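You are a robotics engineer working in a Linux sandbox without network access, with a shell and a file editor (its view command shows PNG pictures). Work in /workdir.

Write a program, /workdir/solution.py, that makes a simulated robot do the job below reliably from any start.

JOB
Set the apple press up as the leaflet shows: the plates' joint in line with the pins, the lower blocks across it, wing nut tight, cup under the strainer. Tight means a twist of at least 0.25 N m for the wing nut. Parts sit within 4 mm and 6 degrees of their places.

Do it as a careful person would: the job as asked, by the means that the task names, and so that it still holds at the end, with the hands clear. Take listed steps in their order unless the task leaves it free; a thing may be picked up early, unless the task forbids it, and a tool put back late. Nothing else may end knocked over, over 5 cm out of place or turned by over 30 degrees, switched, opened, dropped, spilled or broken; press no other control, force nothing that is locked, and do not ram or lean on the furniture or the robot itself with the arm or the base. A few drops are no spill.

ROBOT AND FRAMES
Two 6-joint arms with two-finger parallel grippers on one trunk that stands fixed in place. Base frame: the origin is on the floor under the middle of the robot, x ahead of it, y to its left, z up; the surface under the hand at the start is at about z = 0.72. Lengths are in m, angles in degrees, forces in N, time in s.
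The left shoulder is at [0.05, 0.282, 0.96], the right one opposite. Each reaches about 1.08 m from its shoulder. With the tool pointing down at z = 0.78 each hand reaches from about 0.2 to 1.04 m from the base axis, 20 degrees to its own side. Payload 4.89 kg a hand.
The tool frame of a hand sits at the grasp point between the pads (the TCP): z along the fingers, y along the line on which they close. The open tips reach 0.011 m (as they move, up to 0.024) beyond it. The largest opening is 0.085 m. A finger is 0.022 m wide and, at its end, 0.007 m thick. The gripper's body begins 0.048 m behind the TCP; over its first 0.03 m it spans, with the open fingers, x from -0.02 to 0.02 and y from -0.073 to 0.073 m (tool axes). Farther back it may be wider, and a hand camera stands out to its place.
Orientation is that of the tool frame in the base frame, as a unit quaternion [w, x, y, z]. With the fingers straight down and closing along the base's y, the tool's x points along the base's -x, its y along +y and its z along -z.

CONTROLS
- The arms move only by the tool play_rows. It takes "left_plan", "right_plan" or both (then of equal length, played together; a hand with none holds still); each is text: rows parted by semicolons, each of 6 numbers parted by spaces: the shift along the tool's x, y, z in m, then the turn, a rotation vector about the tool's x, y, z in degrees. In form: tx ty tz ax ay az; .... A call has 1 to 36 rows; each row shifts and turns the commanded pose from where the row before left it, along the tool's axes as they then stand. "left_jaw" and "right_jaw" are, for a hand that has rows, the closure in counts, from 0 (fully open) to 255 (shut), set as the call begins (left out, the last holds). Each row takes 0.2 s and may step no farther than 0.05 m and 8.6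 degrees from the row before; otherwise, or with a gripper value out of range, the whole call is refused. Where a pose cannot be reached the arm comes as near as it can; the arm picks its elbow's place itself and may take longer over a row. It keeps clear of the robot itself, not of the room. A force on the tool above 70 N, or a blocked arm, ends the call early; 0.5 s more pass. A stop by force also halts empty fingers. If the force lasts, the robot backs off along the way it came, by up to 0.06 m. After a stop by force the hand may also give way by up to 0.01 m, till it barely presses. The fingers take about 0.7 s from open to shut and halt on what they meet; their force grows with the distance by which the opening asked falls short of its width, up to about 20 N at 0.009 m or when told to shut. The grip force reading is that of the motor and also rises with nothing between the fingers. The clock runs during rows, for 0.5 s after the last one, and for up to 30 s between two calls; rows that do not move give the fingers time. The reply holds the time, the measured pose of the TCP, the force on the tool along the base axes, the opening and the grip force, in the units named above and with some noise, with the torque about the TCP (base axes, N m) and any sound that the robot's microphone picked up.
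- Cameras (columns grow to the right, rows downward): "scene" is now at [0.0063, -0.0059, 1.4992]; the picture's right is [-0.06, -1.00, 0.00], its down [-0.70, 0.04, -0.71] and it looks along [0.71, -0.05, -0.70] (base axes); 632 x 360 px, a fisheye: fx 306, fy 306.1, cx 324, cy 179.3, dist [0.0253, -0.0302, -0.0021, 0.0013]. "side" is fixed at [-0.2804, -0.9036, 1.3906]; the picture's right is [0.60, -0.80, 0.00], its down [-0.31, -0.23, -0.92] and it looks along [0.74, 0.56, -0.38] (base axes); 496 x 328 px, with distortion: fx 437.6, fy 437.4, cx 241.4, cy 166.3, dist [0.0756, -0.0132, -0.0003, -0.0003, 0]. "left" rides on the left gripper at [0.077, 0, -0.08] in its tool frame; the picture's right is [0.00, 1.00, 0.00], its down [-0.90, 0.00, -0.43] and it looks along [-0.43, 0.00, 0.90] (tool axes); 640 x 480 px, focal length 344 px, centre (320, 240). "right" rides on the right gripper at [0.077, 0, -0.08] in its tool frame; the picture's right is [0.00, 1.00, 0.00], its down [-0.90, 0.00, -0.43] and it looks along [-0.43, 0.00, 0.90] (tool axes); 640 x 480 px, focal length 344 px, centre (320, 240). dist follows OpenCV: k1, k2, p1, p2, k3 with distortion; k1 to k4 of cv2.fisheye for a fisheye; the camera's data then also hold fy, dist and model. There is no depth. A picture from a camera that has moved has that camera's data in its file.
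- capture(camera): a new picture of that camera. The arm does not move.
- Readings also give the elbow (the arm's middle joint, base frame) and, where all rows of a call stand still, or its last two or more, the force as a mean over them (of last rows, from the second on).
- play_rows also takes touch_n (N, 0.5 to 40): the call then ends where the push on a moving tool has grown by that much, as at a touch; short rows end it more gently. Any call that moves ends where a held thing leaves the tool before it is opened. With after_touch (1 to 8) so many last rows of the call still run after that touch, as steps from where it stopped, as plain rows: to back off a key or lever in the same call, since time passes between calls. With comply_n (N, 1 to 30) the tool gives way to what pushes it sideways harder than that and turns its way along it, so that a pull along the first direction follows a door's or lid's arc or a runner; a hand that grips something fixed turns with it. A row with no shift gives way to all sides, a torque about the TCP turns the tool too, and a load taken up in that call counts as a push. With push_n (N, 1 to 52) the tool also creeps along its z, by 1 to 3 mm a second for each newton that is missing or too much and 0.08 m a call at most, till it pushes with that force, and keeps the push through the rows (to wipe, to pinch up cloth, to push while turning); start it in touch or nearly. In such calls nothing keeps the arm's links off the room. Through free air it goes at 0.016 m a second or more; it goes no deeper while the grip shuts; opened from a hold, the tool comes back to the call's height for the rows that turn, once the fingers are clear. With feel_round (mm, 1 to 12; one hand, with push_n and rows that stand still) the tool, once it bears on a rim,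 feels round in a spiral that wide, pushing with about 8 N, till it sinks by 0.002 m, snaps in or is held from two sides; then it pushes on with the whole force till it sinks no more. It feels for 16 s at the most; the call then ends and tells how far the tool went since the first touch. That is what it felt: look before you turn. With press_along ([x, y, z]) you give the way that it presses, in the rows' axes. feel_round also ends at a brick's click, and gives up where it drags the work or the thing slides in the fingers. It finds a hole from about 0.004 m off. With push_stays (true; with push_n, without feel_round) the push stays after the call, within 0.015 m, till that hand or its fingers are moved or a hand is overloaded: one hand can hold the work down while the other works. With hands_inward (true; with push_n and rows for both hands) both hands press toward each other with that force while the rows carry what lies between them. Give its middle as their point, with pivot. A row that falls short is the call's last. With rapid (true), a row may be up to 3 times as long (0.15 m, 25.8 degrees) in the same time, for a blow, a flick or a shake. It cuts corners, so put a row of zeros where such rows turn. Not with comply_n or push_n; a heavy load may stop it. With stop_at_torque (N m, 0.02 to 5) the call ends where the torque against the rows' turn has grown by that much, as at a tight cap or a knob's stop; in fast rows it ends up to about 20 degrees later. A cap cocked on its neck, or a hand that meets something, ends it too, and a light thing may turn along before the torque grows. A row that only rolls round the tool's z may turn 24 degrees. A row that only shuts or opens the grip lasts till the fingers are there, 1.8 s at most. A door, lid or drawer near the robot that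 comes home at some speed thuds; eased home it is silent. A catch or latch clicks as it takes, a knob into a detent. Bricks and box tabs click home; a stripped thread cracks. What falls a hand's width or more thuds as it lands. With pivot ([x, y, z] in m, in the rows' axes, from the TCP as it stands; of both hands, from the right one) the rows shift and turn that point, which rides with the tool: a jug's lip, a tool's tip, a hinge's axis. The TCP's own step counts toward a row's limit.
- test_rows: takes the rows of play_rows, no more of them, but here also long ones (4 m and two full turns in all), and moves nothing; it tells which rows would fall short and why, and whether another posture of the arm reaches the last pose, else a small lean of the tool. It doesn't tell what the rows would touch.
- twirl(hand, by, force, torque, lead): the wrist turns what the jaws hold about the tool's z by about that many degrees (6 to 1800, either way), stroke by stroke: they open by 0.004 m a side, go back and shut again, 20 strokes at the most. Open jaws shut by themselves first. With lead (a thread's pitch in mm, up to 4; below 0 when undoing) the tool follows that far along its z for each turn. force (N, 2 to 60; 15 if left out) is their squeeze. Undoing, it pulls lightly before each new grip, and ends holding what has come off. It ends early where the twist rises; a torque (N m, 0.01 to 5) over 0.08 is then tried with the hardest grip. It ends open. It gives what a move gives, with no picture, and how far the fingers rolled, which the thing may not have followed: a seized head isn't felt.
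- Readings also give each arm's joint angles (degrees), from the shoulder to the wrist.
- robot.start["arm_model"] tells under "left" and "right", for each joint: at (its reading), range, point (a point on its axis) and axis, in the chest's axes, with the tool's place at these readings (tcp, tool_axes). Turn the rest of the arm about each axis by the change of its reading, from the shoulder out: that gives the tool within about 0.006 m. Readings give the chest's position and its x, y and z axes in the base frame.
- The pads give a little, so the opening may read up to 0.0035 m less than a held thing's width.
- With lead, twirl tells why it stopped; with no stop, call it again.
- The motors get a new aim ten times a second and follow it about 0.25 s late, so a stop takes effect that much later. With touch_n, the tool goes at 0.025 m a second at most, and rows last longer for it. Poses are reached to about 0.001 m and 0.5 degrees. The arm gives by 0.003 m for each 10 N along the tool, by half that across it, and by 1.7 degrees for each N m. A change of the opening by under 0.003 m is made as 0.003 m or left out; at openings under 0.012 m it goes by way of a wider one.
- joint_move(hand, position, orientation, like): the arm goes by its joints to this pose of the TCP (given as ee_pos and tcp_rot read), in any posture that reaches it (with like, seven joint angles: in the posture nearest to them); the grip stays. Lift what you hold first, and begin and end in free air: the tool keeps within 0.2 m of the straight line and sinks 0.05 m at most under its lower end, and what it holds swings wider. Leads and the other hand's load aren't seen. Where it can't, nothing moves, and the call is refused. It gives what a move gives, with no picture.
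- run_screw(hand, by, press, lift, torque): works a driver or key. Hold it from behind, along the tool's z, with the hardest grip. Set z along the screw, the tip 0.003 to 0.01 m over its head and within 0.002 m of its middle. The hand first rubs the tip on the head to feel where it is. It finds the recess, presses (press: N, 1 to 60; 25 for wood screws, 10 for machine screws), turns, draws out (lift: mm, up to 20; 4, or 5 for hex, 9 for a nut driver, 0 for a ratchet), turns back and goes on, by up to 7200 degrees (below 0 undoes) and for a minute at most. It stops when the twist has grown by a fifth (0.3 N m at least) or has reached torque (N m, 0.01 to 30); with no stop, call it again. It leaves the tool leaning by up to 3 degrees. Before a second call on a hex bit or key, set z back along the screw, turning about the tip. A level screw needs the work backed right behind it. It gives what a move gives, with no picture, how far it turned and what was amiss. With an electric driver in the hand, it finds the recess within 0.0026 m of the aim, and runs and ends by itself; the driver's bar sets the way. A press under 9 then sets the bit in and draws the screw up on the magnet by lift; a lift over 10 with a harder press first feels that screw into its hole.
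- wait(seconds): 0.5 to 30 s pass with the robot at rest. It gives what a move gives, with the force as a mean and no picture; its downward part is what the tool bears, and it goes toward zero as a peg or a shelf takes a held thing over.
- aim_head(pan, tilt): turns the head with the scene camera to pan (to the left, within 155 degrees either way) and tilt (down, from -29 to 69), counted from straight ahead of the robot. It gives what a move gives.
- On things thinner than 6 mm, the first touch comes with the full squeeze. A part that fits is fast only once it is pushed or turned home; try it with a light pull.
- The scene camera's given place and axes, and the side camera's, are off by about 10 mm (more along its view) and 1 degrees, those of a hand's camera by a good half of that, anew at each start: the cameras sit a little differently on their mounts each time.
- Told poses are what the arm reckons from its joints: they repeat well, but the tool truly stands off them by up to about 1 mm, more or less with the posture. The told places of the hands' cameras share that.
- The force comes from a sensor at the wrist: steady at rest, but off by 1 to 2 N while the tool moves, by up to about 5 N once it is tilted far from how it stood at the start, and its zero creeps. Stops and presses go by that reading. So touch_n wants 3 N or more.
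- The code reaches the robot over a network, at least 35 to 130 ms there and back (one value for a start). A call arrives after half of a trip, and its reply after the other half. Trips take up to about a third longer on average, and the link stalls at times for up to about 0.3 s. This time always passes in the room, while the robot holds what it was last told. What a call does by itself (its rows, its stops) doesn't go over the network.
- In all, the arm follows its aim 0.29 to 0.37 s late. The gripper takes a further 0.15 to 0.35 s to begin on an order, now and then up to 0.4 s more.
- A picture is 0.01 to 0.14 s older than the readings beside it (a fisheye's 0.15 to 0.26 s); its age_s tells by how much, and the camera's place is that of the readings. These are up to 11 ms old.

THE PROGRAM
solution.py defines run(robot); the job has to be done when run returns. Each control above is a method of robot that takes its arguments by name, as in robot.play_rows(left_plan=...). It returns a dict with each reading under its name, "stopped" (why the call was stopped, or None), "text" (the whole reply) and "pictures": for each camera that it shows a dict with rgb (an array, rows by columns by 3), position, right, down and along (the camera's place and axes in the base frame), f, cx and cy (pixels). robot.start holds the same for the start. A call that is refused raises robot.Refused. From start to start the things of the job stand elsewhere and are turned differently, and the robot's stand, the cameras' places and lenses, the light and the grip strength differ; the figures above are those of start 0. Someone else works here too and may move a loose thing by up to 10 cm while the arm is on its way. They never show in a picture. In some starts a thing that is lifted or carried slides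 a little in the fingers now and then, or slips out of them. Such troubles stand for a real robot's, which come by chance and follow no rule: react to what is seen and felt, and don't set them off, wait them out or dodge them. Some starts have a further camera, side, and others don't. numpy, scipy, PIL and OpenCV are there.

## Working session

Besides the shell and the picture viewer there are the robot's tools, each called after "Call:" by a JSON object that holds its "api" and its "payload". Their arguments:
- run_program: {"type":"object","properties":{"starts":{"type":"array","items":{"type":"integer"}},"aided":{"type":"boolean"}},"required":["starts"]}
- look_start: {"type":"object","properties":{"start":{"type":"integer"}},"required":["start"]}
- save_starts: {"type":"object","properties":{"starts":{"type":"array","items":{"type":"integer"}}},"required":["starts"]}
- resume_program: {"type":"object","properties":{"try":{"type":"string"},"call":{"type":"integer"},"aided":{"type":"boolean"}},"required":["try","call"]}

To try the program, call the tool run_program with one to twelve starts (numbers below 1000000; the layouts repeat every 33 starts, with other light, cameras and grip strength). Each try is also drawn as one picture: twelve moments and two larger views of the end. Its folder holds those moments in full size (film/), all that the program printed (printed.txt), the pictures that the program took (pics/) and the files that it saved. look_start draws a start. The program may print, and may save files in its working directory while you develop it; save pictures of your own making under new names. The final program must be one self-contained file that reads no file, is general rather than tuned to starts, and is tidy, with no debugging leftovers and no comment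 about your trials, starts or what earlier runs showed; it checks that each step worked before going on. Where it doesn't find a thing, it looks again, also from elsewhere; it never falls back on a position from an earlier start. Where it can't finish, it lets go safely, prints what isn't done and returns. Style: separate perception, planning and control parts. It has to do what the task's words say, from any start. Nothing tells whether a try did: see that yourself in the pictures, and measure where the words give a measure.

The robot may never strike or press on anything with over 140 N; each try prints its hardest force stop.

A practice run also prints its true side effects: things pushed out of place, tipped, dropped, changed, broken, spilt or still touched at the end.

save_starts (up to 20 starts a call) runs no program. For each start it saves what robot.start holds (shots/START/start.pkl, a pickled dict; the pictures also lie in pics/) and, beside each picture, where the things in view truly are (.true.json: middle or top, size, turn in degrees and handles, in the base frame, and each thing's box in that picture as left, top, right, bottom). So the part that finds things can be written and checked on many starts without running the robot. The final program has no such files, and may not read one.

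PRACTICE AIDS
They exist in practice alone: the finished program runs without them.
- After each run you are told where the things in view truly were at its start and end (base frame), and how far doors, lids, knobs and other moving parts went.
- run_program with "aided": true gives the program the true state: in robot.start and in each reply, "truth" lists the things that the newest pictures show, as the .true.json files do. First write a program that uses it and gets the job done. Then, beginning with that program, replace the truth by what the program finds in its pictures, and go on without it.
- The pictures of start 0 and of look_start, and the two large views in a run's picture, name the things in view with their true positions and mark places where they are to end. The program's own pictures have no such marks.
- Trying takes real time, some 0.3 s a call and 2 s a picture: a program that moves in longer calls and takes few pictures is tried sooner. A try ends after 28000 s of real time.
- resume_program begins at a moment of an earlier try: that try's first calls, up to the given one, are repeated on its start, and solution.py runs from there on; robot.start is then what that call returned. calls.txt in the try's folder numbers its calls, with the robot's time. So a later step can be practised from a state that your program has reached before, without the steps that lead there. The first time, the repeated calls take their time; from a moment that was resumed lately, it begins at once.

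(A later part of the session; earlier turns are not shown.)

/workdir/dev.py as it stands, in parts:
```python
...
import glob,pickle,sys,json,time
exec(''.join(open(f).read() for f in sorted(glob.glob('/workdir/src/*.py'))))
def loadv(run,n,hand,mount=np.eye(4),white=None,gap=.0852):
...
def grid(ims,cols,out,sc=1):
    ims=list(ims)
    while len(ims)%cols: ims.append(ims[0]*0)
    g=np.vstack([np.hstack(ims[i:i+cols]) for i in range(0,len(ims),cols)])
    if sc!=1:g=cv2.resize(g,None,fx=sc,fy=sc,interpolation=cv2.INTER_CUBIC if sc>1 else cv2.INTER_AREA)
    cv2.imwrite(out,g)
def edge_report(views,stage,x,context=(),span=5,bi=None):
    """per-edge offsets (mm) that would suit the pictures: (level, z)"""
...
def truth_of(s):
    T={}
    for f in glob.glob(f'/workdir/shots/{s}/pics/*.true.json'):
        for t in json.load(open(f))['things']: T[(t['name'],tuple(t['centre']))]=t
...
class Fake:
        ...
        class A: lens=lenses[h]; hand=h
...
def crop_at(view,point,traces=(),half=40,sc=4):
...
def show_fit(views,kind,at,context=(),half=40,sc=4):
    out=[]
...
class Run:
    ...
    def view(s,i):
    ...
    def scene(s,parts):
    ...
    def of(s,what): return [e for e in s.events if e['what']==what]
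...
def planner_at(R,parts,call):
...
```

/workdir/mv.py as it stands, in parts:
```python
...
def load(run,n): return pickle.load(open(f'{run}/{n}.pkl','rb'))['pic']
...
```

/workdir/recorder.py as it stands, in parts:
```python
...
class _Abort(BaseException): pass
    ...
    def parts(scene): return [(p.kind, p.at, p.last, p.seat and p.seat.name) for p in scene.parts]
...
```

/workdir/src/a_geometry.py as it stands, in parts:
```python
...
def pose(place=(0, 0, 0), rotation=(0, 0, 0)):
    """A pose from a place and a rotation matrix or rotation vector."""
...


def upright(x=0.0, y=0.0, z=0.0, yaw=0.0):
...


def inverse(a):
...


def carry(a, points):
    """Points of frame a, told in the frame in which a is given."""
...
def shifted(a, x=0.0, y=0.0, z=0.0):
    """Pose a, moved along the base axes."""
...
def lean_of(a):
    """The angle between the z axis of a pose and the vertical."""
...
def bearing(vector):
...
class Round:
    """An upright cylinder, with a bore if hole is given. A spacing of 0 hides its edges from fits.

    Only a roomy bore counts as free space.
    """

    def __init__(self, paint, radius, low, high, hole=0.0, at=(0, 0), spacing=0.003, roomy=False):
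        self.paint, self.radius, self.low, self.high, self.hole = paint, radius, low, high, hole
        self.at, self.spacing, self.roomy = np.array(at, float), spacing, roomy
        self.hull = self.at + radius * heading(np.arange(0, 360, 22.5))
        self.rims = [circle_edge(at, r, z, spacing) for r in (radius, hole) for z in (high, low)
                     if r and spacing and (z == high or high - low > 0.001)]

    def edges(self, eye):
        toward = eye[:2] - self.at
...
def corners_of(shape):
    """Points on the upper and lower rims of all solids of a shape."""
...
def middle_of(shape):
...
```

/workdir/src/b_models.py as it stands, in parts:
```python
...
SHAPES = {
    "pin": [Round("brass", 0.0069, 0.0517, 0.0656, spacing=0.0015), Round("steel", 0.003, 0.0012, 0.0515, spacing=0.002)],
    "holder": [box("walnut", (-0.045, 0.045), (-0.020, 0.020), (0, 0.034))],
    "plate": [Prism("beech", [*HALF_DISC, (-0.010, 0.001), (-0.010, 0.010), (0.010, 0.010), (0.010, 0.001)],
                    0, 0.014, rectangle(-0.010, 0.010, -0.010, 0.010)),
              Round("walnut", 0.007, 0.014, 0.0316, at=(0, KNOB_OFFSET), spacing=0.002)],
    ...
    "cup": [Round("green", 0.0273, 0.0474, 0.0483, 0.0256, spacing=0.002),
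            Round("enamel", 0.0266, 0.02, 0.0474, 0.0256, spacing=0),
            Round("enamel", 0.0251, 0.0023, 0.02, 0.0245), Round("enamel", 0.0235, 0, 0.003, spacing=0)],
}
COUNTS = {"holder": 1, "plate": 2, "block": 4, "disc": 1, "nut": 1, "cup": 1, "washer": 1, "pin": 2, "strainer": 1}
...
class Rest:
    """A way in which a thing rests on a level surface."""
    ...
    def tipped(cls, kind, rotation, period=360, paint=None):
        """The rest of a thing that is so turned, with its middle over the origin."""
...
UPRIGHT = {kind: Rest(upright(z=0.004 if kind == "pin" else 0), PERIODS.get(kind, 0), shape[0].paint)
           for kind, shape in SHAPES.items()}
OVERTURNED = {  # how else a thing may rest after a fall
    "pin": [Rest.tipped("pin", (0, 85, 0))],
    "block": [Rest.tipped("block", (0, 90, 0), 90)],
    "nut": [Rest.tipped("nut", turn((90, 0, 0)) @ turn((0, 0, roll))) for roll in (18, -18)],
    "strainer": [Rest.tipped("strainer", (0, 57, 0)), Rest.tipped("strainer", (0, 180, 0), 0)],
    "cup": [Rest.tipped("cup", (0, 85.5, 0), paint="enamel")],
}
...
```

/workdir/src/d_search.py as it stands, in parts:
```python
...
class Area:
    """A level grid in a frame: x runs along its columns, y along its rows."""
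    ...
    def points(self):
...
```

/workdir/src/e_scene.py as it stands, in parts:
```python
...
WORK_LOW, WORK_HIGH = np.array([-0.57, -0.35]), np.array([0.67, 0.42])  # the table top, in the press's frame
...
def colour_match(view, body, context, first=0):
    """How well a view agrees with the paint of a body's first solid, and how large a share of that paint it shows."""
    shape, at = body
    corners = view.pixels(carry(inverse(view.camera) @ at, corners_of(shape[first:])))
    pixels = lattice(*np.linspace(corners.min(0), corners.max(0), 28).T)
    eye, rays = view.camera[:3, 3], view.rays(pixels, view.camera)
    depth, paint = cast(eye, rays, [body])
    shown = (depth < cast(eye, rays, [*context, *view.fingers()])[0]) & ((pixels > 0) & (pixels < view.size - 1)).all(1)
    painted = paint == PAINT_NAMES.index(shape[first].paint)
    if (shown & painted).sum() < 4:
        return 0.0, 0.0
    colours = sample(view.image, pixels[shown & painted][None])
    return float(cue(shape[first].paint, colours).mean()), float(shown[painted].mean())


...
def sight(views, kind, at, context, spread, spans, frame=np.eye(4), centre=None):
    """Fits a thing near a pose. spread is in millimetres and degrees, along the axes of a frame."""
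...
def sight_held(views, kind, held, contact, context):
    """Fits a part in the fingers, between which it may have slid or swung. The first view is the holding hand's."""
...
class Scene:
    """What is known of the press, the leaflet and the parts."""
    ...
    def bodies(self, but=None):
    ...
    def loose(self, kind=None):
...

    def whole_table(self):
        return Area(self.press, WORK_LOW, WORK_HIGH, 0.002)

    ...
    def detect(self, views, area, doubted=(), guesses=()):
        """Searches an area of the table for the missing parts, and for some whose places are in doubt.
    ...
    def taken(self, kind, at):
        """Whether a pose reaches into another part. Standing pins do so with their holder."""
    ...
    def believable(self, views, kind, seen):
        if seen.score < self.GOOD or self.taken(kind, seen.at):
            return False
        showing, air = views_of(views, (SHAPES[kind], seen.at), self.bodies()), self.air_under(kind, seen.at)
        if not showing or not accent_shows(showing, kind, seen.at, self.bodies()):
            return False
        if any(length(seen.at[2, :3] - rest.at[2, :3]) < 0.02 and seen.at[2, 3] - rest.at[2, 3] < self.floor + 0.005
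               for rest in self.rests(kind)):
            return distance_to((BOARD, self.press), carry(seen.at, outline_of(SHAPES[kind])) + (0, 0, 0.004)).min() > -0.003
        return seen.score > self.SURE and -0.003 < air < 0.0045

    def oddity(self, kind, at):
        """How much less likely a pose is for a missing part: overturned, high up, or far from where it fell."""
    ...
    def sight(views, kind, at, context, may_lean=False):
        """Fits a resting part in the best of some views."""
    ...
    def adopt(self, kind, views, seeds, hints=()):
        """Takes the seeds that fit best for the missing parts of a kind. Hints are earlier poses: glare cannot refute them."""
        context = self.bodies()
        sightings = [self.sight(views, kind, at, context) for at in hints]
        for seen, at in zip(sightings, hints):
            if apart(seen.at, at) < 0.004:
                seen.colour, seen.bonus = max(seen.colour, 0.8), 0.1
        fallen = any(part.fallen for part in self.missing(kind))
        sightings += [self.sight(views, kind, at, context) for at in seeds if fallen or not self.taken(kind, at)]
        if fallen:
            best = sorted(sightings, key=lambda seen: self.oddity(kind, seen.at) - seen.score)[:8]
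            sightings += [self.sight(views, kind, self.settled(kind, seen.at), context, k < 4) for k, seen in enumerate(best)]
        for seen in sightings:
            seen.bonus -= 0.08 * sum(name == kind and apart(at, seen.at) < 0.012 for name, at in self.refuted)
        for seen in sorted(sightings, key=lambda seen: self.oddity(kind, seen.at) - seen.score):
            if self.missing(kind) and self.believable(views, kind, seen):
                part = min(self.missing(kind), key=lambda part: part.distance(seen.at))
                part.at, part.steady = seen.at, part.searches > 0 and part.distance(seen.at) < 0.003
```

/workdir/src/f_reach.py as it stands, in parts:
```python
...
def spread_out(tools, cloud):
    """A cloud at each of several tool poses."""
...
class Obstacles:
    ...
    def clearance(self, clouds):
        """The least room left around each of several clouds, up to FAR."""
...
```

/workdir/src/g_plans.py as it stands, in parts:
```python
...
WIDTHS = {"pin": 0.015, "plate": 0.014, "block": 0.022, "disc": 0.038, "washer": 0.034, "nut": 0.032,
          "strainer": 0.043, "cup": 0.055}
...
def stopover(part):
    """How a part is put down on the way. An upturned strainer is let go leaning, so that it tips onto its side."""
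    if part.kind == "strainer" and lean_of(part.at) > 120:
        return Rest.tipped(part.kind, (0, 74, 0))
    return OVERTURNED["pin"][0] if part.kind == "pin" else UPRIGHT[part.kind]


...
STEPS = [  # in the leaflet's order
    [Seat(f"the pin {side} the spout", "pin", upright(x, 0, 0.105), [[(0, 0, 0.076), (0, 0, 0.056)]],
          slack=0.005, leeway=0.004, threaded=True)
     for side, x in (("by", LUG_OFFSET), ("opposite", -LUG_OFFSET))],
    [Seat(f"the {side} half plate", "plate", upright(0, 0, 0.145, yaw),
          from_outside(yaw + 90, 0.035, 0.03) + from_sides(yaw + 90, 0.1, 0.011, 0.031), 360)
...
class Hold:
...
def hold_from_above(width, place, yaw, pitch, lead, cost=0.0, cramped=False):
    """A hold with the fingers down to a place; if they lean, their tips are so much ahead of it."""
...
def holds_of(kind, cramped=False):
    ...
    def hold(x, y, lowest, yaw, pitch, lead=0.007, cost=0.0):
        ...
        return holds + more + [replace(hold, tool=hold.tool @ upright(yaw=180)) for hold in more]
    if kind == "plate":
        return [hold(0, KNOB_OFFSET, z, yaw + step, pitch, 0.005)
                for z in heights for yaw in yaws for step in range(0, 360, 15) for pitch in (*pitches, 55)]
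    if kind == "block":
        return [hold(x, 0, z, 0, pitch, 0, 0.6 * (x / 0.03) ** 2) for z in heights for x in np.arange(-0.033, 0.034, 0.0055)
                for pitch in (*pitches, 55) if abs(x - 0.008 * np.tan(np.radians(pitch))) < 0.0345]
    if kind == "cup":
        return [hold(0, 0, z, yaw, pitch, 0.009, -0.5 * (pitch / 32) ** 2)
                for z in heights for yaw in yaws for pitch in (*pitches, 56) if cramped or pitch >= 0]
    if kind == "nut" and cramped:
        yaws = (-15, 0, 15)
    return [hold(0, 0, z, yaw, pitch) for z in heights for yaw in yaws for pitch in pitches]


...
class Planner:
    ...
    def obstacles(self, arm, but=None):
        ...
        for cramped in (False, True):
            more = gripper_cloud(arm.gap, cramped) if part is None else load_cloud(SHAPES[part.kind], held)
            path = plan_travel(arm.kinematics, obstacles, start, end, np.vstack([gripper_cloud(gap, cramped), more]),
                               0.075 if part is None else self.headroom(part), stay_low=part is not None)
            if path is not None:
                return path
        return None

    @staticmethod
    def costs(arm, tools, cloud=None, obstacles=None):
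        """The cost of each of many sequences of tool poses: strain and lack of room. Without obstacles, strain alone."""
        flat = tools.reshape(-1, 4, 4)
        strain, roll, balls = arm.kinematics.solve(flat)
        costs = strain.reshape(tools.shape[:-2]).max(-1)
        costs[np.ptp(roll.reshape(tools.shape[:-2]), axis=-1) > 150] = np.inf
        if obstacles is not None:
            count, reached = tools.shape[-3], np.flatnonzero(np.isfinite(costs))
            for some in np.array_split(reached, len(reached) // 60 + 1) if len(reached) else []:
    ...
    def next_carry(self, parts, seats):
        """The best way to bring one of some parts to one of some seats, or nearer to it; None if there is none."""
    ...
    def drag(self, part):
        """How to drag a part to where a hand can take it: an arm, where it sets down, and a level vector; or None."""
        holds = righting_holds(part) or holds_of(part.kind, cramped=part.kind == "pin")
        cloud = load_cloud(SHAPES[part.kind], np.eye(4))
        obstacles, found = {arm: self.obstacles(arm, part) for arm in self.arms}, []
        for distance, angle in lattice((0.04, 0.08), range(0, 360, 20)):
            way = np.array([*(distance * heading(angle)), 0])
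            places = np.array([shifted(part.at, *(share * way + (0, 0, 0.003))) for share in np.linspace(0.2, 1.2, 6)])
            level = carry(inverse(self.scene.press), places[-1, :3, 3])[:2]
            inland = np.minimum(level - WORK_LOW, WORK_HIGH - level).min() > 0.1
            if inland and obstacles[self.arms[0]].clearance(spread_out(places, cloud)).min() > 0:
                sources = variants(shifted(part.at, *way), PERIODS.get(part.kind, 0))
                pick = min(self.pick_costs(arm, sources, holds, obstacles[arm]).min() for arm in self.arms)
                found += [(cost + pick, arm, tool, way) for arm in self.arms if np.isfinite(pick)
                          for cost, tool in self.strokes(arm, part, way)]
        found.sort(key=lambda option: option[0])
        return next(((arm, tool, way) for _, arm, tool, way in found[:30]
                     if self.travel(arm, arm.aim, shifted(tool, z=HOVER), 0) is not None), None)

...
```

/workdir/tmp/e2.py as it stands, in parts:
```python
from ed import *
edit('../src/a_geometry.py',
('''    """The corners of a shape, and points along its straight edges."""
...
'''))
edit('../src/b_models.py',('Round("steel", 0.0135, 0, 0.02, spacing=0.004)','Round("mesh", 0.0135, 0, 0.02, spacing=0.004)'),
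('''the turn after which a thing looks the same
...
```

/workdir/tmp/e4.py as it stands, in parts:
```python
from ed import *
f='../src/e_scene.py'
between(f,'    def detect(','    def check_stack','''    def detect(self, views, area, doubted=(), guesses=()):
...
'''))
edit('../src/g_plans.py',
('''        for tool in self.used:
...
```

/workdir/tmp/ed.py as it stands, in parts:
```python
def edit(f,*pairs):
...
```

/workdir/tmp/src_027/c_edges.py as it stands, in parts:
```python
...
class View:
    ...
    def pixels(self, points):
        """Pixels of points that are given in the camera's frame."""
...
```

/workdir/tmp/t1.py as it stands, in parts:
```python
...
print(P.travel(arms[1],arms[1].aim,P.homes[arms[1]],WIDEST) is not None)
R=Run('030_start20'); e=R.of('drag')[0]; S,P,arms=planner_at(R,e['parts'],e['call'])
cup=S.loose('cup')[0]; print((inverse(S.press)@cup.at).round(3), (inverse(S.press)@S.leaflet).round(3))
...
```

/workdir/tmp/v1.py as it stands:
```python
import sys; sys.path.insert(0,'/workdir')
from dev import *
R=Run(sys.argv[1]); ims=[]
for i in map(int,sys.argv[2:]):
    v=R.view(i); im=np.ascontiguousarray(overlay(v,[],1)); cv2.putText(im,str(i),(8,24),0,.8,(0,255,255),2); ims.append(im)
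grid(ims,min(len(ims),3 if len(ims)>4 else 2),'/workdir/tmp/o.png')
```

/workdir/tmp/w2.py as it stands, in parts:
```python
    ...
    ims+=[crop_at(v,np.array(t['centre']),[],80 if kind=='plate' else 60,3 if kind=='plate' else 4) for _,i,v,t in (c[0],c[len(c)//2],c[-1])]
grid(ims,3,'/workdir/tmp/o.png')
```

```bash
cd /workdir; cat > tmp/t5.py <<'E'
import sys; sys.path.insert(0,'/workdir')
from dev import *
ims=[]
for run,idx in (('030_start20',(237,243,248,260,263,272)),('030_start22',(262,268,271,329,332,379)),('030_start13',())):
    R=Run(run)
    if not idx: idx=[i for e in R.of('search') if e['kind']=='cup' for i in range(e['call'],e['end']+1) if R.log[i][0]=='capture'][:6]
    for i in idx:
        v=R.view(i); t=[t for t in v.truth if 'cup' in t['name']]
        if t: 
            im=np.ascontiguousarray(crop_at(v,t[0]['centre'],(),70,2)); print(run,i,(carry(inverse(R.press),t[0]['centre'])*1e3).round(),{k:t[0][k] for k in t[0] if k not in('name','centre','box')})
        else: im=np.zeros((280,280,3),np.uint8)
        cv2.putText(im,str(i),(8,24),0,.8,(0,255,255),2); ims.append(im)
grid(ims,6,'/workdir/tmp/o.png')
E
python tmp/t5.py | cut -c1-220; grep -v anchor runs/030_start13/debug.txt | sed -n 18,45p | cut -c1-200
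```

```text
030_start20 237 [348. 246.  26.] {'size': [0.056, 0.055, 0.048], 'yaw': -112.0, 'tilt': 86, 'foot_top_z': [0.714, 0.779]}
030_start20 243 [348. 246.  26.] {'size': [0.056, 0.055, 0.048], 'yaw': -112.0, 'tilt': 86, 'foot_top_z': [0.714, 0.779]}
030_start20 248 [348. 246.  26.] {'size': [0.056, 0.055, 0.048], 'yaw': -112.0, 'tilt': 86, 'foot_top_z': [0.714, 0.779]}
030_start20 260 [348. 246.  26.] {'size': [0.056, 0.055, 0.048], 'yaw': -112.0, 'tilt': 86, 'foot_top_z': [0.714, 0.779]}
030_start20 263 [348. 246.  26.] {'size': [0.056, 0.055, 0.048], 'yaw': -112.0, 'tilt': 86, 'foot_top_z': [0.714, 0.779]}
030_start20 272 [348. 246.  26.] {'size': [0.056, 0.055, 0.048], 'yaw': -112.0, 'tilt': 86, 'foot_top_z': [0.714, 0.779]}
030_start13 144 [348.  79.  25.] {'size': [0.056, 0.055, 0.048], 'yaw': 22.0, 'tilt': 86, 'foot_top_z': [0.711, 0.782]}
030_start13 147 [348.  79.  25.] {'size': [0.056, 0.055, 0.048], 'yaw': 22.0, 'tilt': 86, 'foot_top_z': [0.711, 0.782]}
030_start13 150 [348.  79.  25.] {'size': [0.056, 0.055, 0.048], 'yaw': 22.0, 'tilt': 86, 'foot_top_z': [0.711, 0.782]}
030_start13 153 [348.  79.  25.] {'size': [0.056, 0.055, 0.048], 'yaw': 22.0, 'tilt': 86, 'foot_top_z': [0.711, 0.782]}
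030_start13 156 [348.  79.  25.] {'size': [0.056, 0.055, 0.048], 'yaw': 22.0, 'tilt': 86, 'foot_top_z': [0.711, 0.782]}
030_start13 159 [348.  79.  25.] {'size': [0.056, 0.055, 0.048], 'yaw': 22.0, 'tilt': 86, 'foot_top_z': [0.711, 0.782]}
[124] plan right the cup 1.33 lean 30  [305.  42.   0.] [ -0.  -0. 120.]
[133] TIP cup [305.  41. 296.] [-71.  33.  78.]
[136] let go 0.0 [304.  40. 327.] [-139.   80.   37.]
[139] Trying again: the part has slipped out of the fingers.
[153]    examine [353.  74.  -0.] [ 0. -0. 90.] [150, 153] None
[168]    examine [698. 312.  25.] [-67.  65.  73.] [165, 168] None
[218]    examine [328.  71.  24.] [-17.  84.  19.] [215, 218] [329.  71.  24.] [-17.  84.  19.]
[218] search cup True [144, 147, 150, 153, 156, 159, 162, 165, 168, 171, 174, 177, 182, 187, 195, 198, 201, 204, 208, 215, 218] [329.  71.  24.] [-17.  84.  19.]
[218] plan right the cup 1.74 lean 48  [329.  71.  24.] [-6. 87. 31.]
[230]    held 1 False 0.66 [-0.6  0.2 -1.5] [ 0.3  0.1 -0. ]
[238]    lower the cup True [0.3 0.3 0.4]
[245]    sits 0.63 [-0.6 -1.7  0.4] [-0.1  0.2 -0. ] miss 0.45
[245] Giving up: .
[245] Traceback (most recent call last):
  File "solution.py", line 2515, in run
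    job.work()
    ~~~~~~~~^^
  File "solution.py", line 2466, in work
    self.advance()
    ~~~~~~~~~~~~^^
  File "solution.py", line 2634, in advancing
    advance(self)
    ~~~~~~~^^^^^^
  File "solution.py", line 2477, in advance
    seats = next(filter(None, map(self.empty, STEPS)))
StopIteration

[249] Not done: the wing nut is not tight.
```

View /workdir/tmp/o.png

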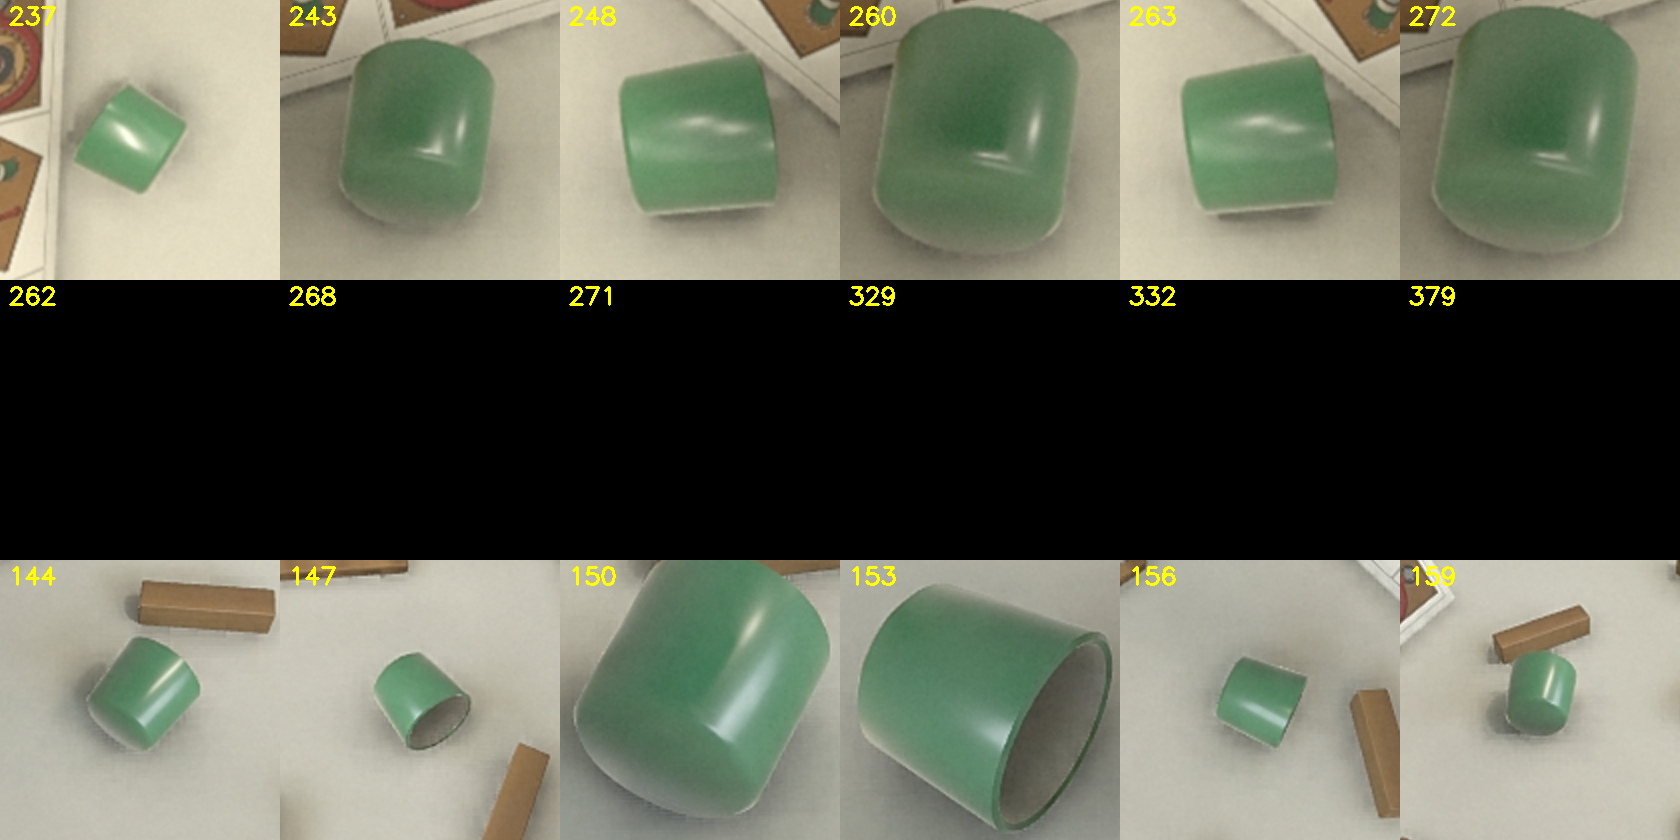

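```bash
cd /workdir; cp -r src tmp/src_030; cat > tmp/cupb.py <<'E'
import sys; sys.path.insert(0,'/workdir')
from dev import *
# lying cups: each examine replayed
for run in ('030_start20','030_start13','030_start22'):
    R=Run(run); ex=[e for e in R.of('examine') if e['kind']=='cup'][:5]
    for x in ex:
        d=[e for e in R.of('detect') if x['call']<e['call']<=x['end']]
        d0=[e for e in R.of('detect') if e['call']==x['call']][-1:]
        for e in d0+d:
            S=R.scene(e['parts'])
            for p,f in zip(S.parts,e['fell']): p.fell_from=f
            views=[R.view(i) for i in e['views']]; fr,size,cell=e['area']; A=Area(np.eye(4),(0,0),(1,1),cell); A.frame,A.size=fr,size
            S.detect(views,A,[],e['guesses']); cup=S.parts[9]; assert cup.kind=='cup'
            t=[t for v in views for t in v.truth if 'cup' in t['name']]
            if cup.at is None: print(run,e['views'][-3:],None); continue
            s=S.sight(views,'cup',cup.at,S.bodies(cup)); m=carry(cup.at,(0,0,.024))
            print(run,e['views'][-3:],(carry(inverse(R.press),m)*1e3).round(),'lean',round(lean_of(cup.at)),'dir',round(float(bearing(cup.at[:2,2]))),round(s.support,2),round(s.colour,2),((m-t[0]['centre'])*1e3).round(1) if t else '')
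E
cat > tmp/cupu.py <<'E'
import sys; sys.path.insert(0,'/workdir')
from dev import *
rows={'stock':[],'hover':[],'seat':[],'held':[]}
for run in sorted(glob.glob('/workdir/runs/029_*')):
    R=Run(run.split('/')[-1])
    def add(key,views,at,ctx):
        s=Scene.sight(views,'cup',at,ctx); t=[t for v in views for t in v.truth if 'cup' in t['name']]
        if t: rows[key].append([s.support,s.colour,*((s.at[:2,3]-t[-1]['centre'][:2])*1e3)])
    e=R.of('detect')[0]; S=R.scene(e['after']); c=S.parts[9]; add('stock',[R.view(i) for i in e['views']],shifted(c.at,.002,-.002),S.bodies(c))
    tk=[e for e in R.of('take') if e['kind']=='cup'][-1]; e=[e for e in R.of('detect') if e['call']>tk['call']][0]; S=R.scene(e['after']); c=S.parts[9]
    add('hover',[R.view(i) for i in e['views']],shifted(c.at,.002,-.002),S.bodies(c))
    e=[e for e in R.of('release') if e['kind']=='cup'][-1]; S=R.scene(e['after']); c=S.parts[9]
    add('seat',[R.view(next(i for i in range(e['call'],e['end']+1) if R.log[i][0]=='capture'))],e['goal'],S.bodies(c))
    e=[e for e in R.of('sight_held') if e['kind']=='cup'][-1]; S=R.scene(e['parts']); v=R.view(e['index']); s=sight_held([v],'cup',e['held'],e['contact'],S.bodies())
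    t=[t for t in v.truth if 'cup' in t['name']]
    if t: rows['held'].append([s.support,s.moved,*((carry(s.at,(0,0,.024))-t[0]['centre'])[:2]*1e3)])
for k,r in rows.items(): r=np.array(r); print(k,len(r),'mean',r.mean(0).round(2),'sd',r.std(0).round(2),'min',r[:,:2].min(0).round(2))
E
python tmp/cupu.py; cd tmp; cat > e1.py <<'E'
from ed import *
edit('../src/a_geometry.py',
('''    Only a roomy bore counts as free space.
    """

    def __init__(self, paint, radius, low, high, hole=0.0, at=(0, 0), spacing=0.003, roomy=False):''','''    Only a roomy bore counts as free space. A seamless one shows its flanks but no rims.
    """

    def __init__(self, paint, radius, low, high, hole=0.0, at=(0, 0), spacing=0.003, roomy=False, seamless=False):'''),
("if r and spacing and (z == high","if r and spacing and not seamless and (z == high"))
edit('../src/b_models.py',
('''            Round("enamel", 0.0266, 0.02, 0.0474, 0.0256, spacing=0),
            Round("enamel", 0.0251, 0.0023, 0.02, 0.0245), Round("enamel", 0.0235, 0, 0.003, spacing=0)],
''','''            *[Round("enamel", 0.0245 + 0.07 * z, z, z + 0.009, 0.0232 + 0.07 * z, seamless=True)
              for z in np.arange(0.0024, 0.04, 0.009)],
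            Round("enamel", 0.0243, 0.0015, 0.0024)],
'''))
edit('../src/e_scene.py',
('''    shape, at = body
    corners = view.pixels(''','''    shape, at = body
    if shape is SHAPES["cup"] and lean_of(at) > 45:
        first = 1
    corners = view.pixels('''))
E
python e1.py; cd ..; python tmp/cupu.py; timeout 400 python tmp/cupb.py
```

```text
stock 12 mean [0.68 1.   0.33 0.21] sd [0.05 0.   0.69 1.25] min [0.59 1.  ]
hover 12 mean [ 0.65  0.98 -0.2   0.51] sd [0.05 0.02 0.87 0.92] min [0.59 0.91]
seat 12 mean [0.62 0.86 0.09 0.47] sd [0.04 0.06 1.88 1.51] min [0.55 0.71]
held 12 mean [ 0.7   0.   -0.5   0.06] sd [0.06 0.   0.86 0.88] min [0.63 0.  ]
stock 12 mean [0.73 1.   0.34 0.2 ] sd [0.04 0.   0.7  1.28] min [0.66 1.  ]
hover 12 mean [ 0.73  0.99 -0.53  0.51] sd [0.04 0.02 1.05 1.01] min [0.64 0.91]
seat 12 mean [ 0.65  0.86 -0.66 -0.15] sd [0.03 0.06 1.45 1.29] min [0.61 0.72]
held 12 mean [ 0.69  0.   -0.96 -0.69] sd [0.05 0.   1.25 1.04] min [0.62 0.  ]
030_start20 [237, 240] [341. 252.  26.] lean 85 dir -117 0.51 0.86 [5.2 6.9 0.7]
030_start20 [243, 248] None
030_start20 [251, 254, 257] [350. 248.  30.] lean 99 dir 156 0.49 0.99 [ 1.2 -2.   3.9]
030_start20 [260, 263] [347. 246.  26.] lean 86 dir -22 0.77 1.0 [-0.5  0.5  0.7]
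030_start20 [266, 269] [350. 249.  28.] lean 98 dir 155 0.57 1.0 [ 2.2 -2.   2.4]
030_start20 [272, 275] [347. 246.  26.] lean 86 dir -23 0.79 1.0 [-0.3  0.8  0.7]
030_start20 [326, 329] [353. 243.  22.] lean 0 dir 44 0.41 1.0 [-3.1 -5.  -3.3]
030_start20 [332, 335] None
030_start20 [338, 341, 344] None
030_start20 [347, 352] [347. 246.  26.] lean 86 dir -23 0.78 1.0 [-0.3  0.5  0.7]
030_start13 [144, 147] [353.  74.  22.] lean 0 dir -179 0.47 0.94 [-5.2 -4.6 -2.7]
030_start13 [150, 153] [350.  80.  26.] lean 86 dir -67 0.8 0.99 [ 0.6 -1.4  1.1]
030_start13 [156, 159, 162] [356.  81.  26.] lean 86 dir 115 0.4 0.99 [ 1.9 -7.7  1.3]
030_start13 [165, 168] None
030_start13 [201, 204, 208] [350.  80.  26.] lean 85 dir -67 0.79 1.0 [ 0.5 -1.3  1.1]
030_start13 [215, 218] [350.  80.  26.] lean 86 dir -67 0.78 1.0 [ 0.3 -1.5  1. ]
030_start22 [262, 265] [263. 117.  26.] lean 86 dir 68 0.58 0.99 
030_start22 [268, 271] [258. 126.  26.] lean 86 dir 142 0.36 0.97 
030_start22 [323, 326] [260. 124.  26.] lean 85 dir -110 0.44 0.99 
030_start22 [329, 332] None
030_start22 [364, 367, 370] None
030_start22 [379, 382] [262. 126.  18.] lean 85 dir -53 0.4 1.0 
030_start22 [388, 391] [256. 126.  22.] lean 0 dir 3 0.46 0.83 
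030_start22 [394, 397] None
030_start22 [429, 432] [258. 128.  26.] lean 85 dir 142 0.42 0.98 
030_start22 [435, 438] [259. 126.  26.] lean 85 dir -148 0.33 0.97 
```

```bash
cd /workdir; cat > tmp/cupe.py <<'E'
import sys; sys.path.insert(0,'/workdir')
from dev import *
V=[];A={}; ims=[]
for run in sorted(glob.glob('/workdir/runs/029_*')):
    R=Run(run.split('/')[-1])
    e=[e for e in R.of('sight_held') if e['kind']=='cup'][-1]; v=R.view(e['index']); V.append(v); A[id(v)]=e['result']
    if len(ims)<4: ims+=show_fit([v],'cup',e['result'],(),110,2)
print('held'); edge_report(V,lambda x,v:(v.camera,[(SHAPES['cup'],A[id(v)])]),None)
V=[]
for run,idx,m,d in (('030_start20',(243,248,260,263,272,275,347,352),(347,246,26),-22.5),('030_start13',(150,153,215,218),(350,80,26),-67)):
    R=Run(run); views=[R.view(i) for i in idx]; at=upright(*carry(R.press,np.array(m)/1e3)[:2],R.press[2,3],d)@OVERTURNED['cup'][0].at
    s=sight(views,'cup',at,[],(3,3,2,2,2,4),[6,4,2.5]); print(s.support,s.at[2,3]-at[2,3],lean_of(s.at))
    for v in views: A[id(v)]=s.at
    V+=views; ims+=show_fit(views[:2],'cup',s.at,(),110,2)
print('lying'); edge_report(V,lambda x,v:(v.camera,[(SHAPES['cup'],A[id(v)])]),None)
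grid(ims,4,'/workdir/tmp/o.png')
E
python tmp/cupe.py
```

```text
held
0 r=25.6 z=48.3 n 905 d [0.74 0.08] sd [0.04 0.01] sup 0.46
0 r=27.3 z=48.3 n 975 d [-0.84  0.08] sd [0.04 0.02] sup 0.42
1 flank n 48 d [ 0.66 -0.  ] sd [0.06 1.41] sup 0.6
2 flank n 50 d [0.57 0.  ] sd [0.06 1.41] sup 0.58
3 flank n 54 d [0.45 0.  ] sd [0.06 1.41] sup 0.57
4 flank n 62 d [ 0.56 -0.  ] sd [0.05 1.41] sup 0.66
5 flank n 72 d [0.32 0.  ] sd [0.05 1.41] sup 0.38
6 r=24.3 z=2.4 n 172 d [-0.49 -1.46] sd [0.26 0.22] sup 0.32
0.7795042068933601 0.0009784960906994433 86.84111983652558
0.7115665345589792 0.00045592262584115417 86.07094930825787
lying
0 r=25.6 z=48.3 n 160 d [-0.87 -0.35] sd [0.1  0.07] sup 0.51
0 r=27.3 z=48.3 n 558 d [0.07 0.  ] sd [0.06 0.06] sup 0.59
1 flank n 68 d [-0.24  0.  ] sd [0.09 1.41] sup 0.63
2 flank n 68 d [-0.31  0.  ] sd [0.09 1.41] sup 0.63
3 flank n 68 d [-0.27 -0.  ] sd [0.09 1.41] sup 0.66
4 flank n 68 d [-0.34  0.  ] sd [0.1  1.41] sup 0.59
5 flank n 72 d [-0.32  0.  ] sd [0.09 1.41] sup 0.57
6 r=24.3 z=2.4 n 244 d [-0.28 -0.81] sd [0.11 0.11] sup 0.18
```

View /workdir/tmp/o.png

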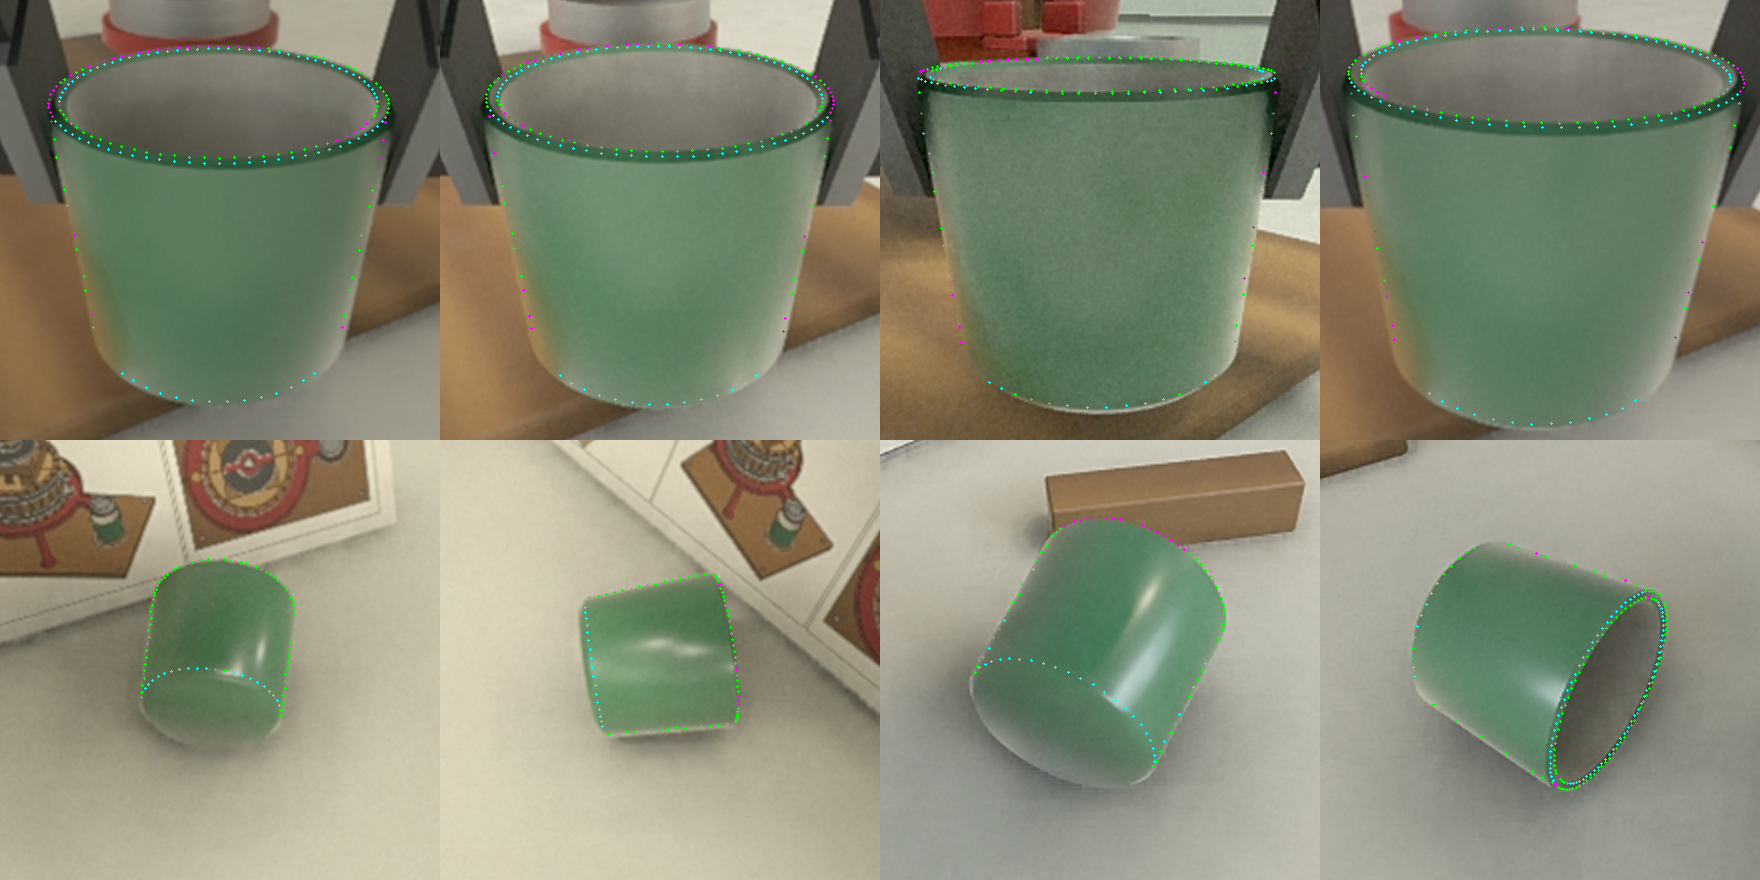

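```bash
cd /workdir/tmp; cat > e1.py <<'E'
from ed import *
edit('../src/b_models.py',
('''Round("enamel", 0.0243, 0.0015, 0.0024)],''','''Round("enamel", 0.024, 0.0005, 0.0009)],'''))
edit('../src/e_scene.py',
('''            best = sorted(sightings, key=lambda seen: self.oddity(kind, seen.at) - seen.score)[:8]
''','''            sightings += [self.sight(views, kind, at, context) for at in self.spun(kind, sightings)]
            best = sorted(sightings, key=lambda seen: self.oddity(kind, seen.at) - seen.score)[:8]
'''),
('''    @staticmethod
    def sight(views''','''    def spun(self, kind, sightings):
        """Poses all round for a round part on its side, whose patch of colour does not tell which way it points."""
        if kind not in ("cup", "strainer") or not sightings:
            return []
        x, y, _ = carry(max(sightings, key=lambda seen: seen.score).at, middle_of(SHAPES[kind]))
        return [upright(x, y, self.floor, yaw) @ OVERTURNED[kind][0].at for yaw in range(0, 360, 24)]

    @staticmethod
    def sight(views'''))
edit('../src/g_plans.py',
('''    return OVERTURNED["pin"][0] if part.kind == "pin" else UPRIGHT[part.kind]
''','''    lying = part.kind == "pin" or (part.kind == "cup" and lean_of(part.at) > 45)
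    return OVERTURNED[part.kind][0] if lying else UPRIGHT[part.kind]
'''),
('''        return [hold(0, 0, z, yaw, pitch, 0.009, -0.5 * (pitch / 32) ** 2)
                for z in heights for yaw in yaws for pitch in (*pitches, 56) if cramped or pitch >= 0]
''','''        pitches = (*pitches, *range(68, 125, 8)) if cramped else (*pitches[2:], 56)
        return [hold(0, 0, z, yaw, pitch, 0.009, -0.5 * (pitch / 32) ** 2)
                for z in heights for yaw in yaws for pitch in pitches]
'''))
E
python e1.py; cd ..; python tmp/cupu.py; timeout 500 python tmp/cupb.py
```

```text
stock 12 mean [0.73 1.   0.35 0.21] sd [0.04 0.   0.7  1.27] min [0.66 1.  ]
hover 12 mean [ 0.71  0.99 -0.29  0.57] sd [0.04 0.02 0.94 0.97] min [0.63 0.91]
seat 12 mean [0.63 0.86 0.68 0.83] sd [0.04 0.05 0.81 0.89] min [0.58 0.78]
held 12 mean [ 0.67  0.   -0.55 -0.11] sd [0.05 0.   1.08 1.1 ] min [0.59 0.  ]
030_start20 [237, 240] [346. 246.  26.] lean 86 dir -23 0.77 1.0 [0.  2.1 0.3]
030_start20 [243, 248] [347. 246.  26.] lean 86 dir -23 0.75 1.0 [-0.4  0.8  0.5]
030_start20 [251, 254, 257] [702. 284.  26.] lean 86 dir -146 0.61 0.79 [  37.5 -354.3    0.5]
030_start20 [260, 263] [347. 246.  27.] lean 86 dir -23 0.74 1.0 [-0.6  0.7  0.8]
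030_start20 [266, 269] [347. 246.  26.] lean 85 dir -24 0.77 1.0 [-0.2  1.2  0.4]
030_start20 [272, 275] [347. 246.  26.] lean 86 dir -23 0.76 1.0 [-0.4  0.8  0.8]
030_start20 [326, 329] [347. 246.  26.] lean 86 dir -26 0.77 1.0 [-0.1  0.9  0.4]
030_start20 [332, 335] [347. 246.  27.] lean 86 dir -23 0.73 1.0 [-0.6  0.7  1. ]
030_start20 [338, 341, 344] [347. 246.  27.] lean 85 dir -23 0.72 0.99 [-0.6  0.8  1. ]
030_start20 [347, 352] [347. 246.  27.] lean 86 dir -23 0.75 1.0 [-0.6  0.6  1. ]
030_start13 [144, 147] [350.  80.  26.] lean 85 dir -67 0.87 0.98 [ 0.5 -1.8  0.5]
030_start13 [150, 153] [350.  80.  26.] lean 86 dir -67 0.79 0.99 [ 0.7 -1.5  1. ]
030_start13 [156, 159, 162] [350.  80.  26.] lean 86 dir -67 0.8 0.99 [ 0.7 -1.5  0.9]
030_start13 [165, 168] None
030_start13 [201, 204, 208] [350.  80.  26.] lean 86 dir -67 0.8 0.99 [ 0.7 -1.5  0.9]
030_start13 [215, 218] [350.  80.  26.] lean 86 dir -67 0.78 0.99 [ 0.2 -1.7  0.6]
030_start22 [262, 265] [262. 119.  26.] lean 85 dir 69 0.59 1.0 
030_start22 [268, 271] [258. 126.  26.] lean 86 dir 142 0.35 0.97 
030_start22 [323, 326] [260. 126.  26.] lean 86 dir -21 0.45 0.99 
030_start22 [329, 332] None
030_start22 [364, 367, 370] [261. 128.  17.] lean 87 dir 54 0.4 0.99 
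030_start22 [379, 382] [262. 126.  18.] lean 85 dir -52 0.39 1.0 
030_start22 [388, 391] [256. 127.  23.] lean 0 dir 29 0.45 0.82 
030_start22 [394, 397] [258. 125.  25.] lean 86 dir -145 0.38 0.98 
030_start22 [429, 432] [247. 127.  26.] lean 86 dir 47 0.47 0.95 
030_start22 [435, 438] None
```

```bash
cd /workdir; python tmp/v1.py 030_start22 262 268 271 329 332 379; python - <<'E'
import cv2
im=cv2.imread('/workdir/tmp/o.png'); cv2.imwrite('/workdir/tmp/o.png',cv2.resize(im,None,fx=.7,fy=.7,interpolation=cv2.INTER_AREA))
E
```

```text
(no output)
```

View /workdir/tmp/o.png

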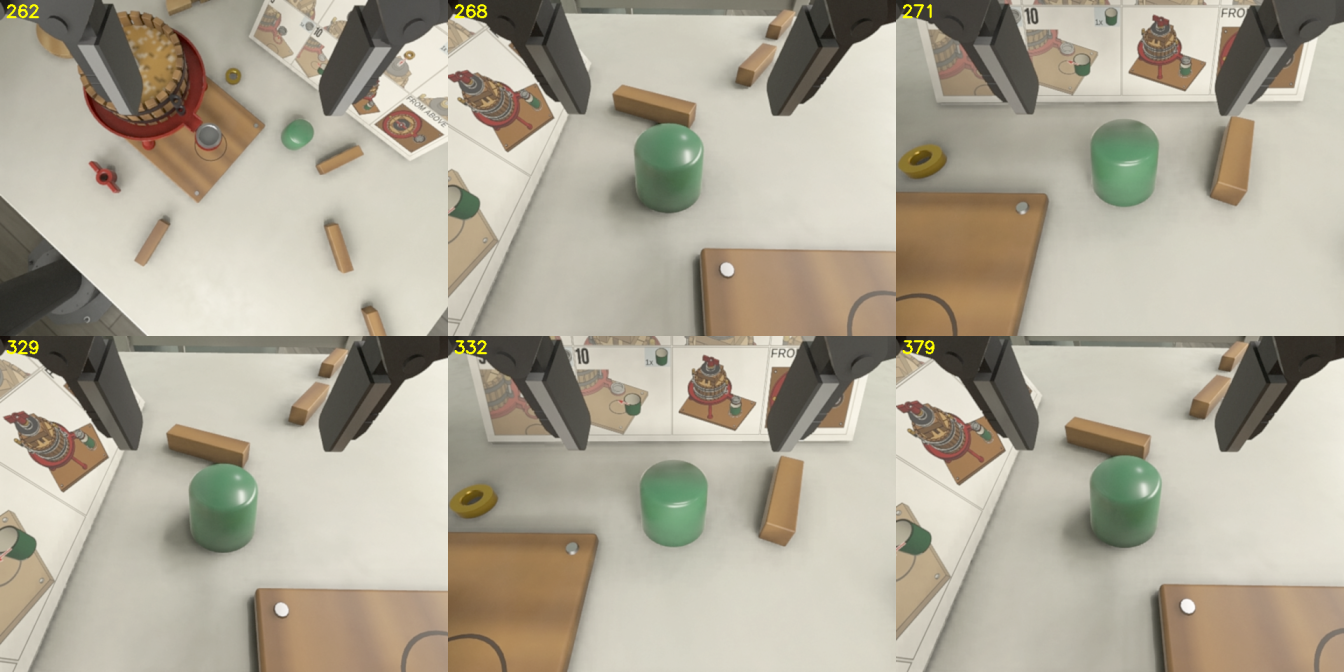

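```bash
cd /workdir/tmp; cat > e1.py <<'E'
from ed import *
edit('../src/b_models.py',
('''    "cup": [Rest.tipped("cup", (0, 85.5, 0), paint="enamel")],''','''    "cup": [Rest.tipped("cup", (0, 85.5, 0), paint="enamel"), Rest.tipped("cup", (0, 180, 0), 0, "enamel")],'''))
edit('../src/g_plans.py',
('''    if part.kind == "strainer" and lean_of(part.at) > 120:
        flip = pose((0, 0, 0.021), (180, 0, 0))
        holds = [hold_from_above(WIDTHS[part.kind], (0, 0, 0.0015), yaw, pitch, 0.002, cramped=True)
''','''    if part.kind in ("strainer", "cup") and lean_of(part.at) > 120:
        height = corners_of(SHAPES[part.kind])[:, 2].max()
        flip, place = pose((0, 0, height), (180, 0, 0)), (0, 0, max(height - 0.032, 0.0015))
        holds = [hold_from_above(WIDTHS[part.kind], place, yaw, pitch, 0.002, cramped=True)
'''),
('''            level = carry(inverse(self.scene.press), places[-1, :3, 3])[:2]
            inland = np.minimum(level - WORK_LOW, WORK_HIGH - level).min() > 0.1
            if inland and obstacles[self.arms[0]].clearance(spread_out(places, cloud)).min() > 0:
''','''            free = obstacles[self.arms[0]].clearance(spread_out(places, cloud)).min() > 0
            if free and self.scene.inland(places[-1]) > 0.1:
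'''))
edit('../src/e_scene.py',
('''    def whole_table(self):''','''    def inland(self, at):
        """How far a pose is within the edge of the table."""
        level = carry(inverse(self.press), at[:3, 3])[:2]
        return np.minimum(level - WORK_LOW, WORK_HIGH - level).min()

    def whole_table(self):'''),
('''        if seen.score < self.GOOD or self.taken(kind, seen.at):''','''        if seen.score < self.GOOD or self.inland(seen.at) < -0.02 or self.taken(kind, seen.at):'''))
E
python e1.py; cd ..; sed -i "s/for run in ('030_start20','030_start13','030_start22'):/for run in ('030_start22',):/" tmp/cupb.py; timeout 300 python tmp/cupb.py; cat > tmp/t6.py <<'E'
import sys; sys.path.insert(0,'/workdir')
from dev import *
# range of true part positions in the press frame
P=[]
for s in range(33):
    try: T=truth_of(s)
    except Exception as x: continue
    runs=sorted(glob.glob(f'/workdir/runs/02*_start{s}/events.pkl'))
    if not runs: continue
    press=pickle.load(open(runs[-1],'rb'))['press']
    P+=[carry(inverse(press),t[:3,3]) for k,t in T if k!='leaflet']
P=np.array(P); print(len(P),P.min(0),P.max(0))
R=Run('030_start20'); e=R.of('drag')[0]; S,Pl,arms=planner_at(R,e['parts'],e['call']); cup=S.loose('cup')[0]
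for name,at in (('lying',upright(*carry(S.press,(.347,.2,0))[:2],S.floor,-23)@OVERTURNED['cup'][0].at),('upturned',upright(*carry(S.press,(.3,.1,0))[:2],S.floor,-23)@OVERTURNED['cup'][1].at)):
    cup.at=at; t=time.time(); c=Pl.next_carry([cup],STEPS[-1]); print(name,time.time()-t,None if c is None else (c.arm.hand,c.seat.name,c.cost,round(180-lean_of(c.source@c.hold.tool)),round(180-lean_of(c.goal@c.hold.tool)),(inverse(S.press)@c.goal).round(2)))
E
python tmp/t6.py
```

```text
030_start22 [262, 265] [259. 126.  24.] lean 180 dir 56 0.89 1.0 
030_start22 [268, 271] [260. 126.  23.] lean 180 dir -116 0.75 1.0 
030_start22 [323, 326] [259. 126.  24.] lean 180 dir 131 0.81 1.0 
030_start22 [329, 332] [259. 126.  23.] lean 180 dir -72 0.75 1.0 
030_start22 [364, 367, 370] [259. 126.  23.] lean 180 dir -172 0.75 1.0 
030_start22 [379, 382] [260. 126.  23.] lean 180 dir -93 0.73 1.0 
030_start22 [388, 391] [259. 126.  24.] lean 180 dir 52 0.82 1.0 
030_start22 [394, 397] [259. 126.  23.] lean 180 dir -81 0.76 1.0 
030_start22 [429, 432] [260. 126.  24.] lean 180 dir 54 0.82 1.0 
030_start22 [435, 438] [259. 126.  23.] lean 180 dir -99 0.73 1.0 
440 [-0.50243565 -0.28740731 -0.00128293] [0.63563184 0.26501958 0.00574685]
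lying 31.391246795654297 ('right', 'the cup on a free spot', np.float64(6.67653441767339), 25, 10, array([[-0.02, -0.97, -0.26,  0.35],
       [ 0.08, -0.26,  0.96, -0.2 ],
       [-1.  ,  0.  ,  0.08,  0.02],
       [ 0.  ,  0.  ,  0.  ,  1.  ]]))
upturned 11.10093879699707 ('left', 'the cup on a free spot', np.float64(4.358484990171924), 32, 62, array([[-0.08, -0.26, -0.96,  0.18],
       [ 0.02, -0.97,  0.26, -0.28],
       [-1.  ,  0.  ,  0.08,  0.02],
       [ 0.  ,  0.  ,  0.  ,  1.  ]]))
```

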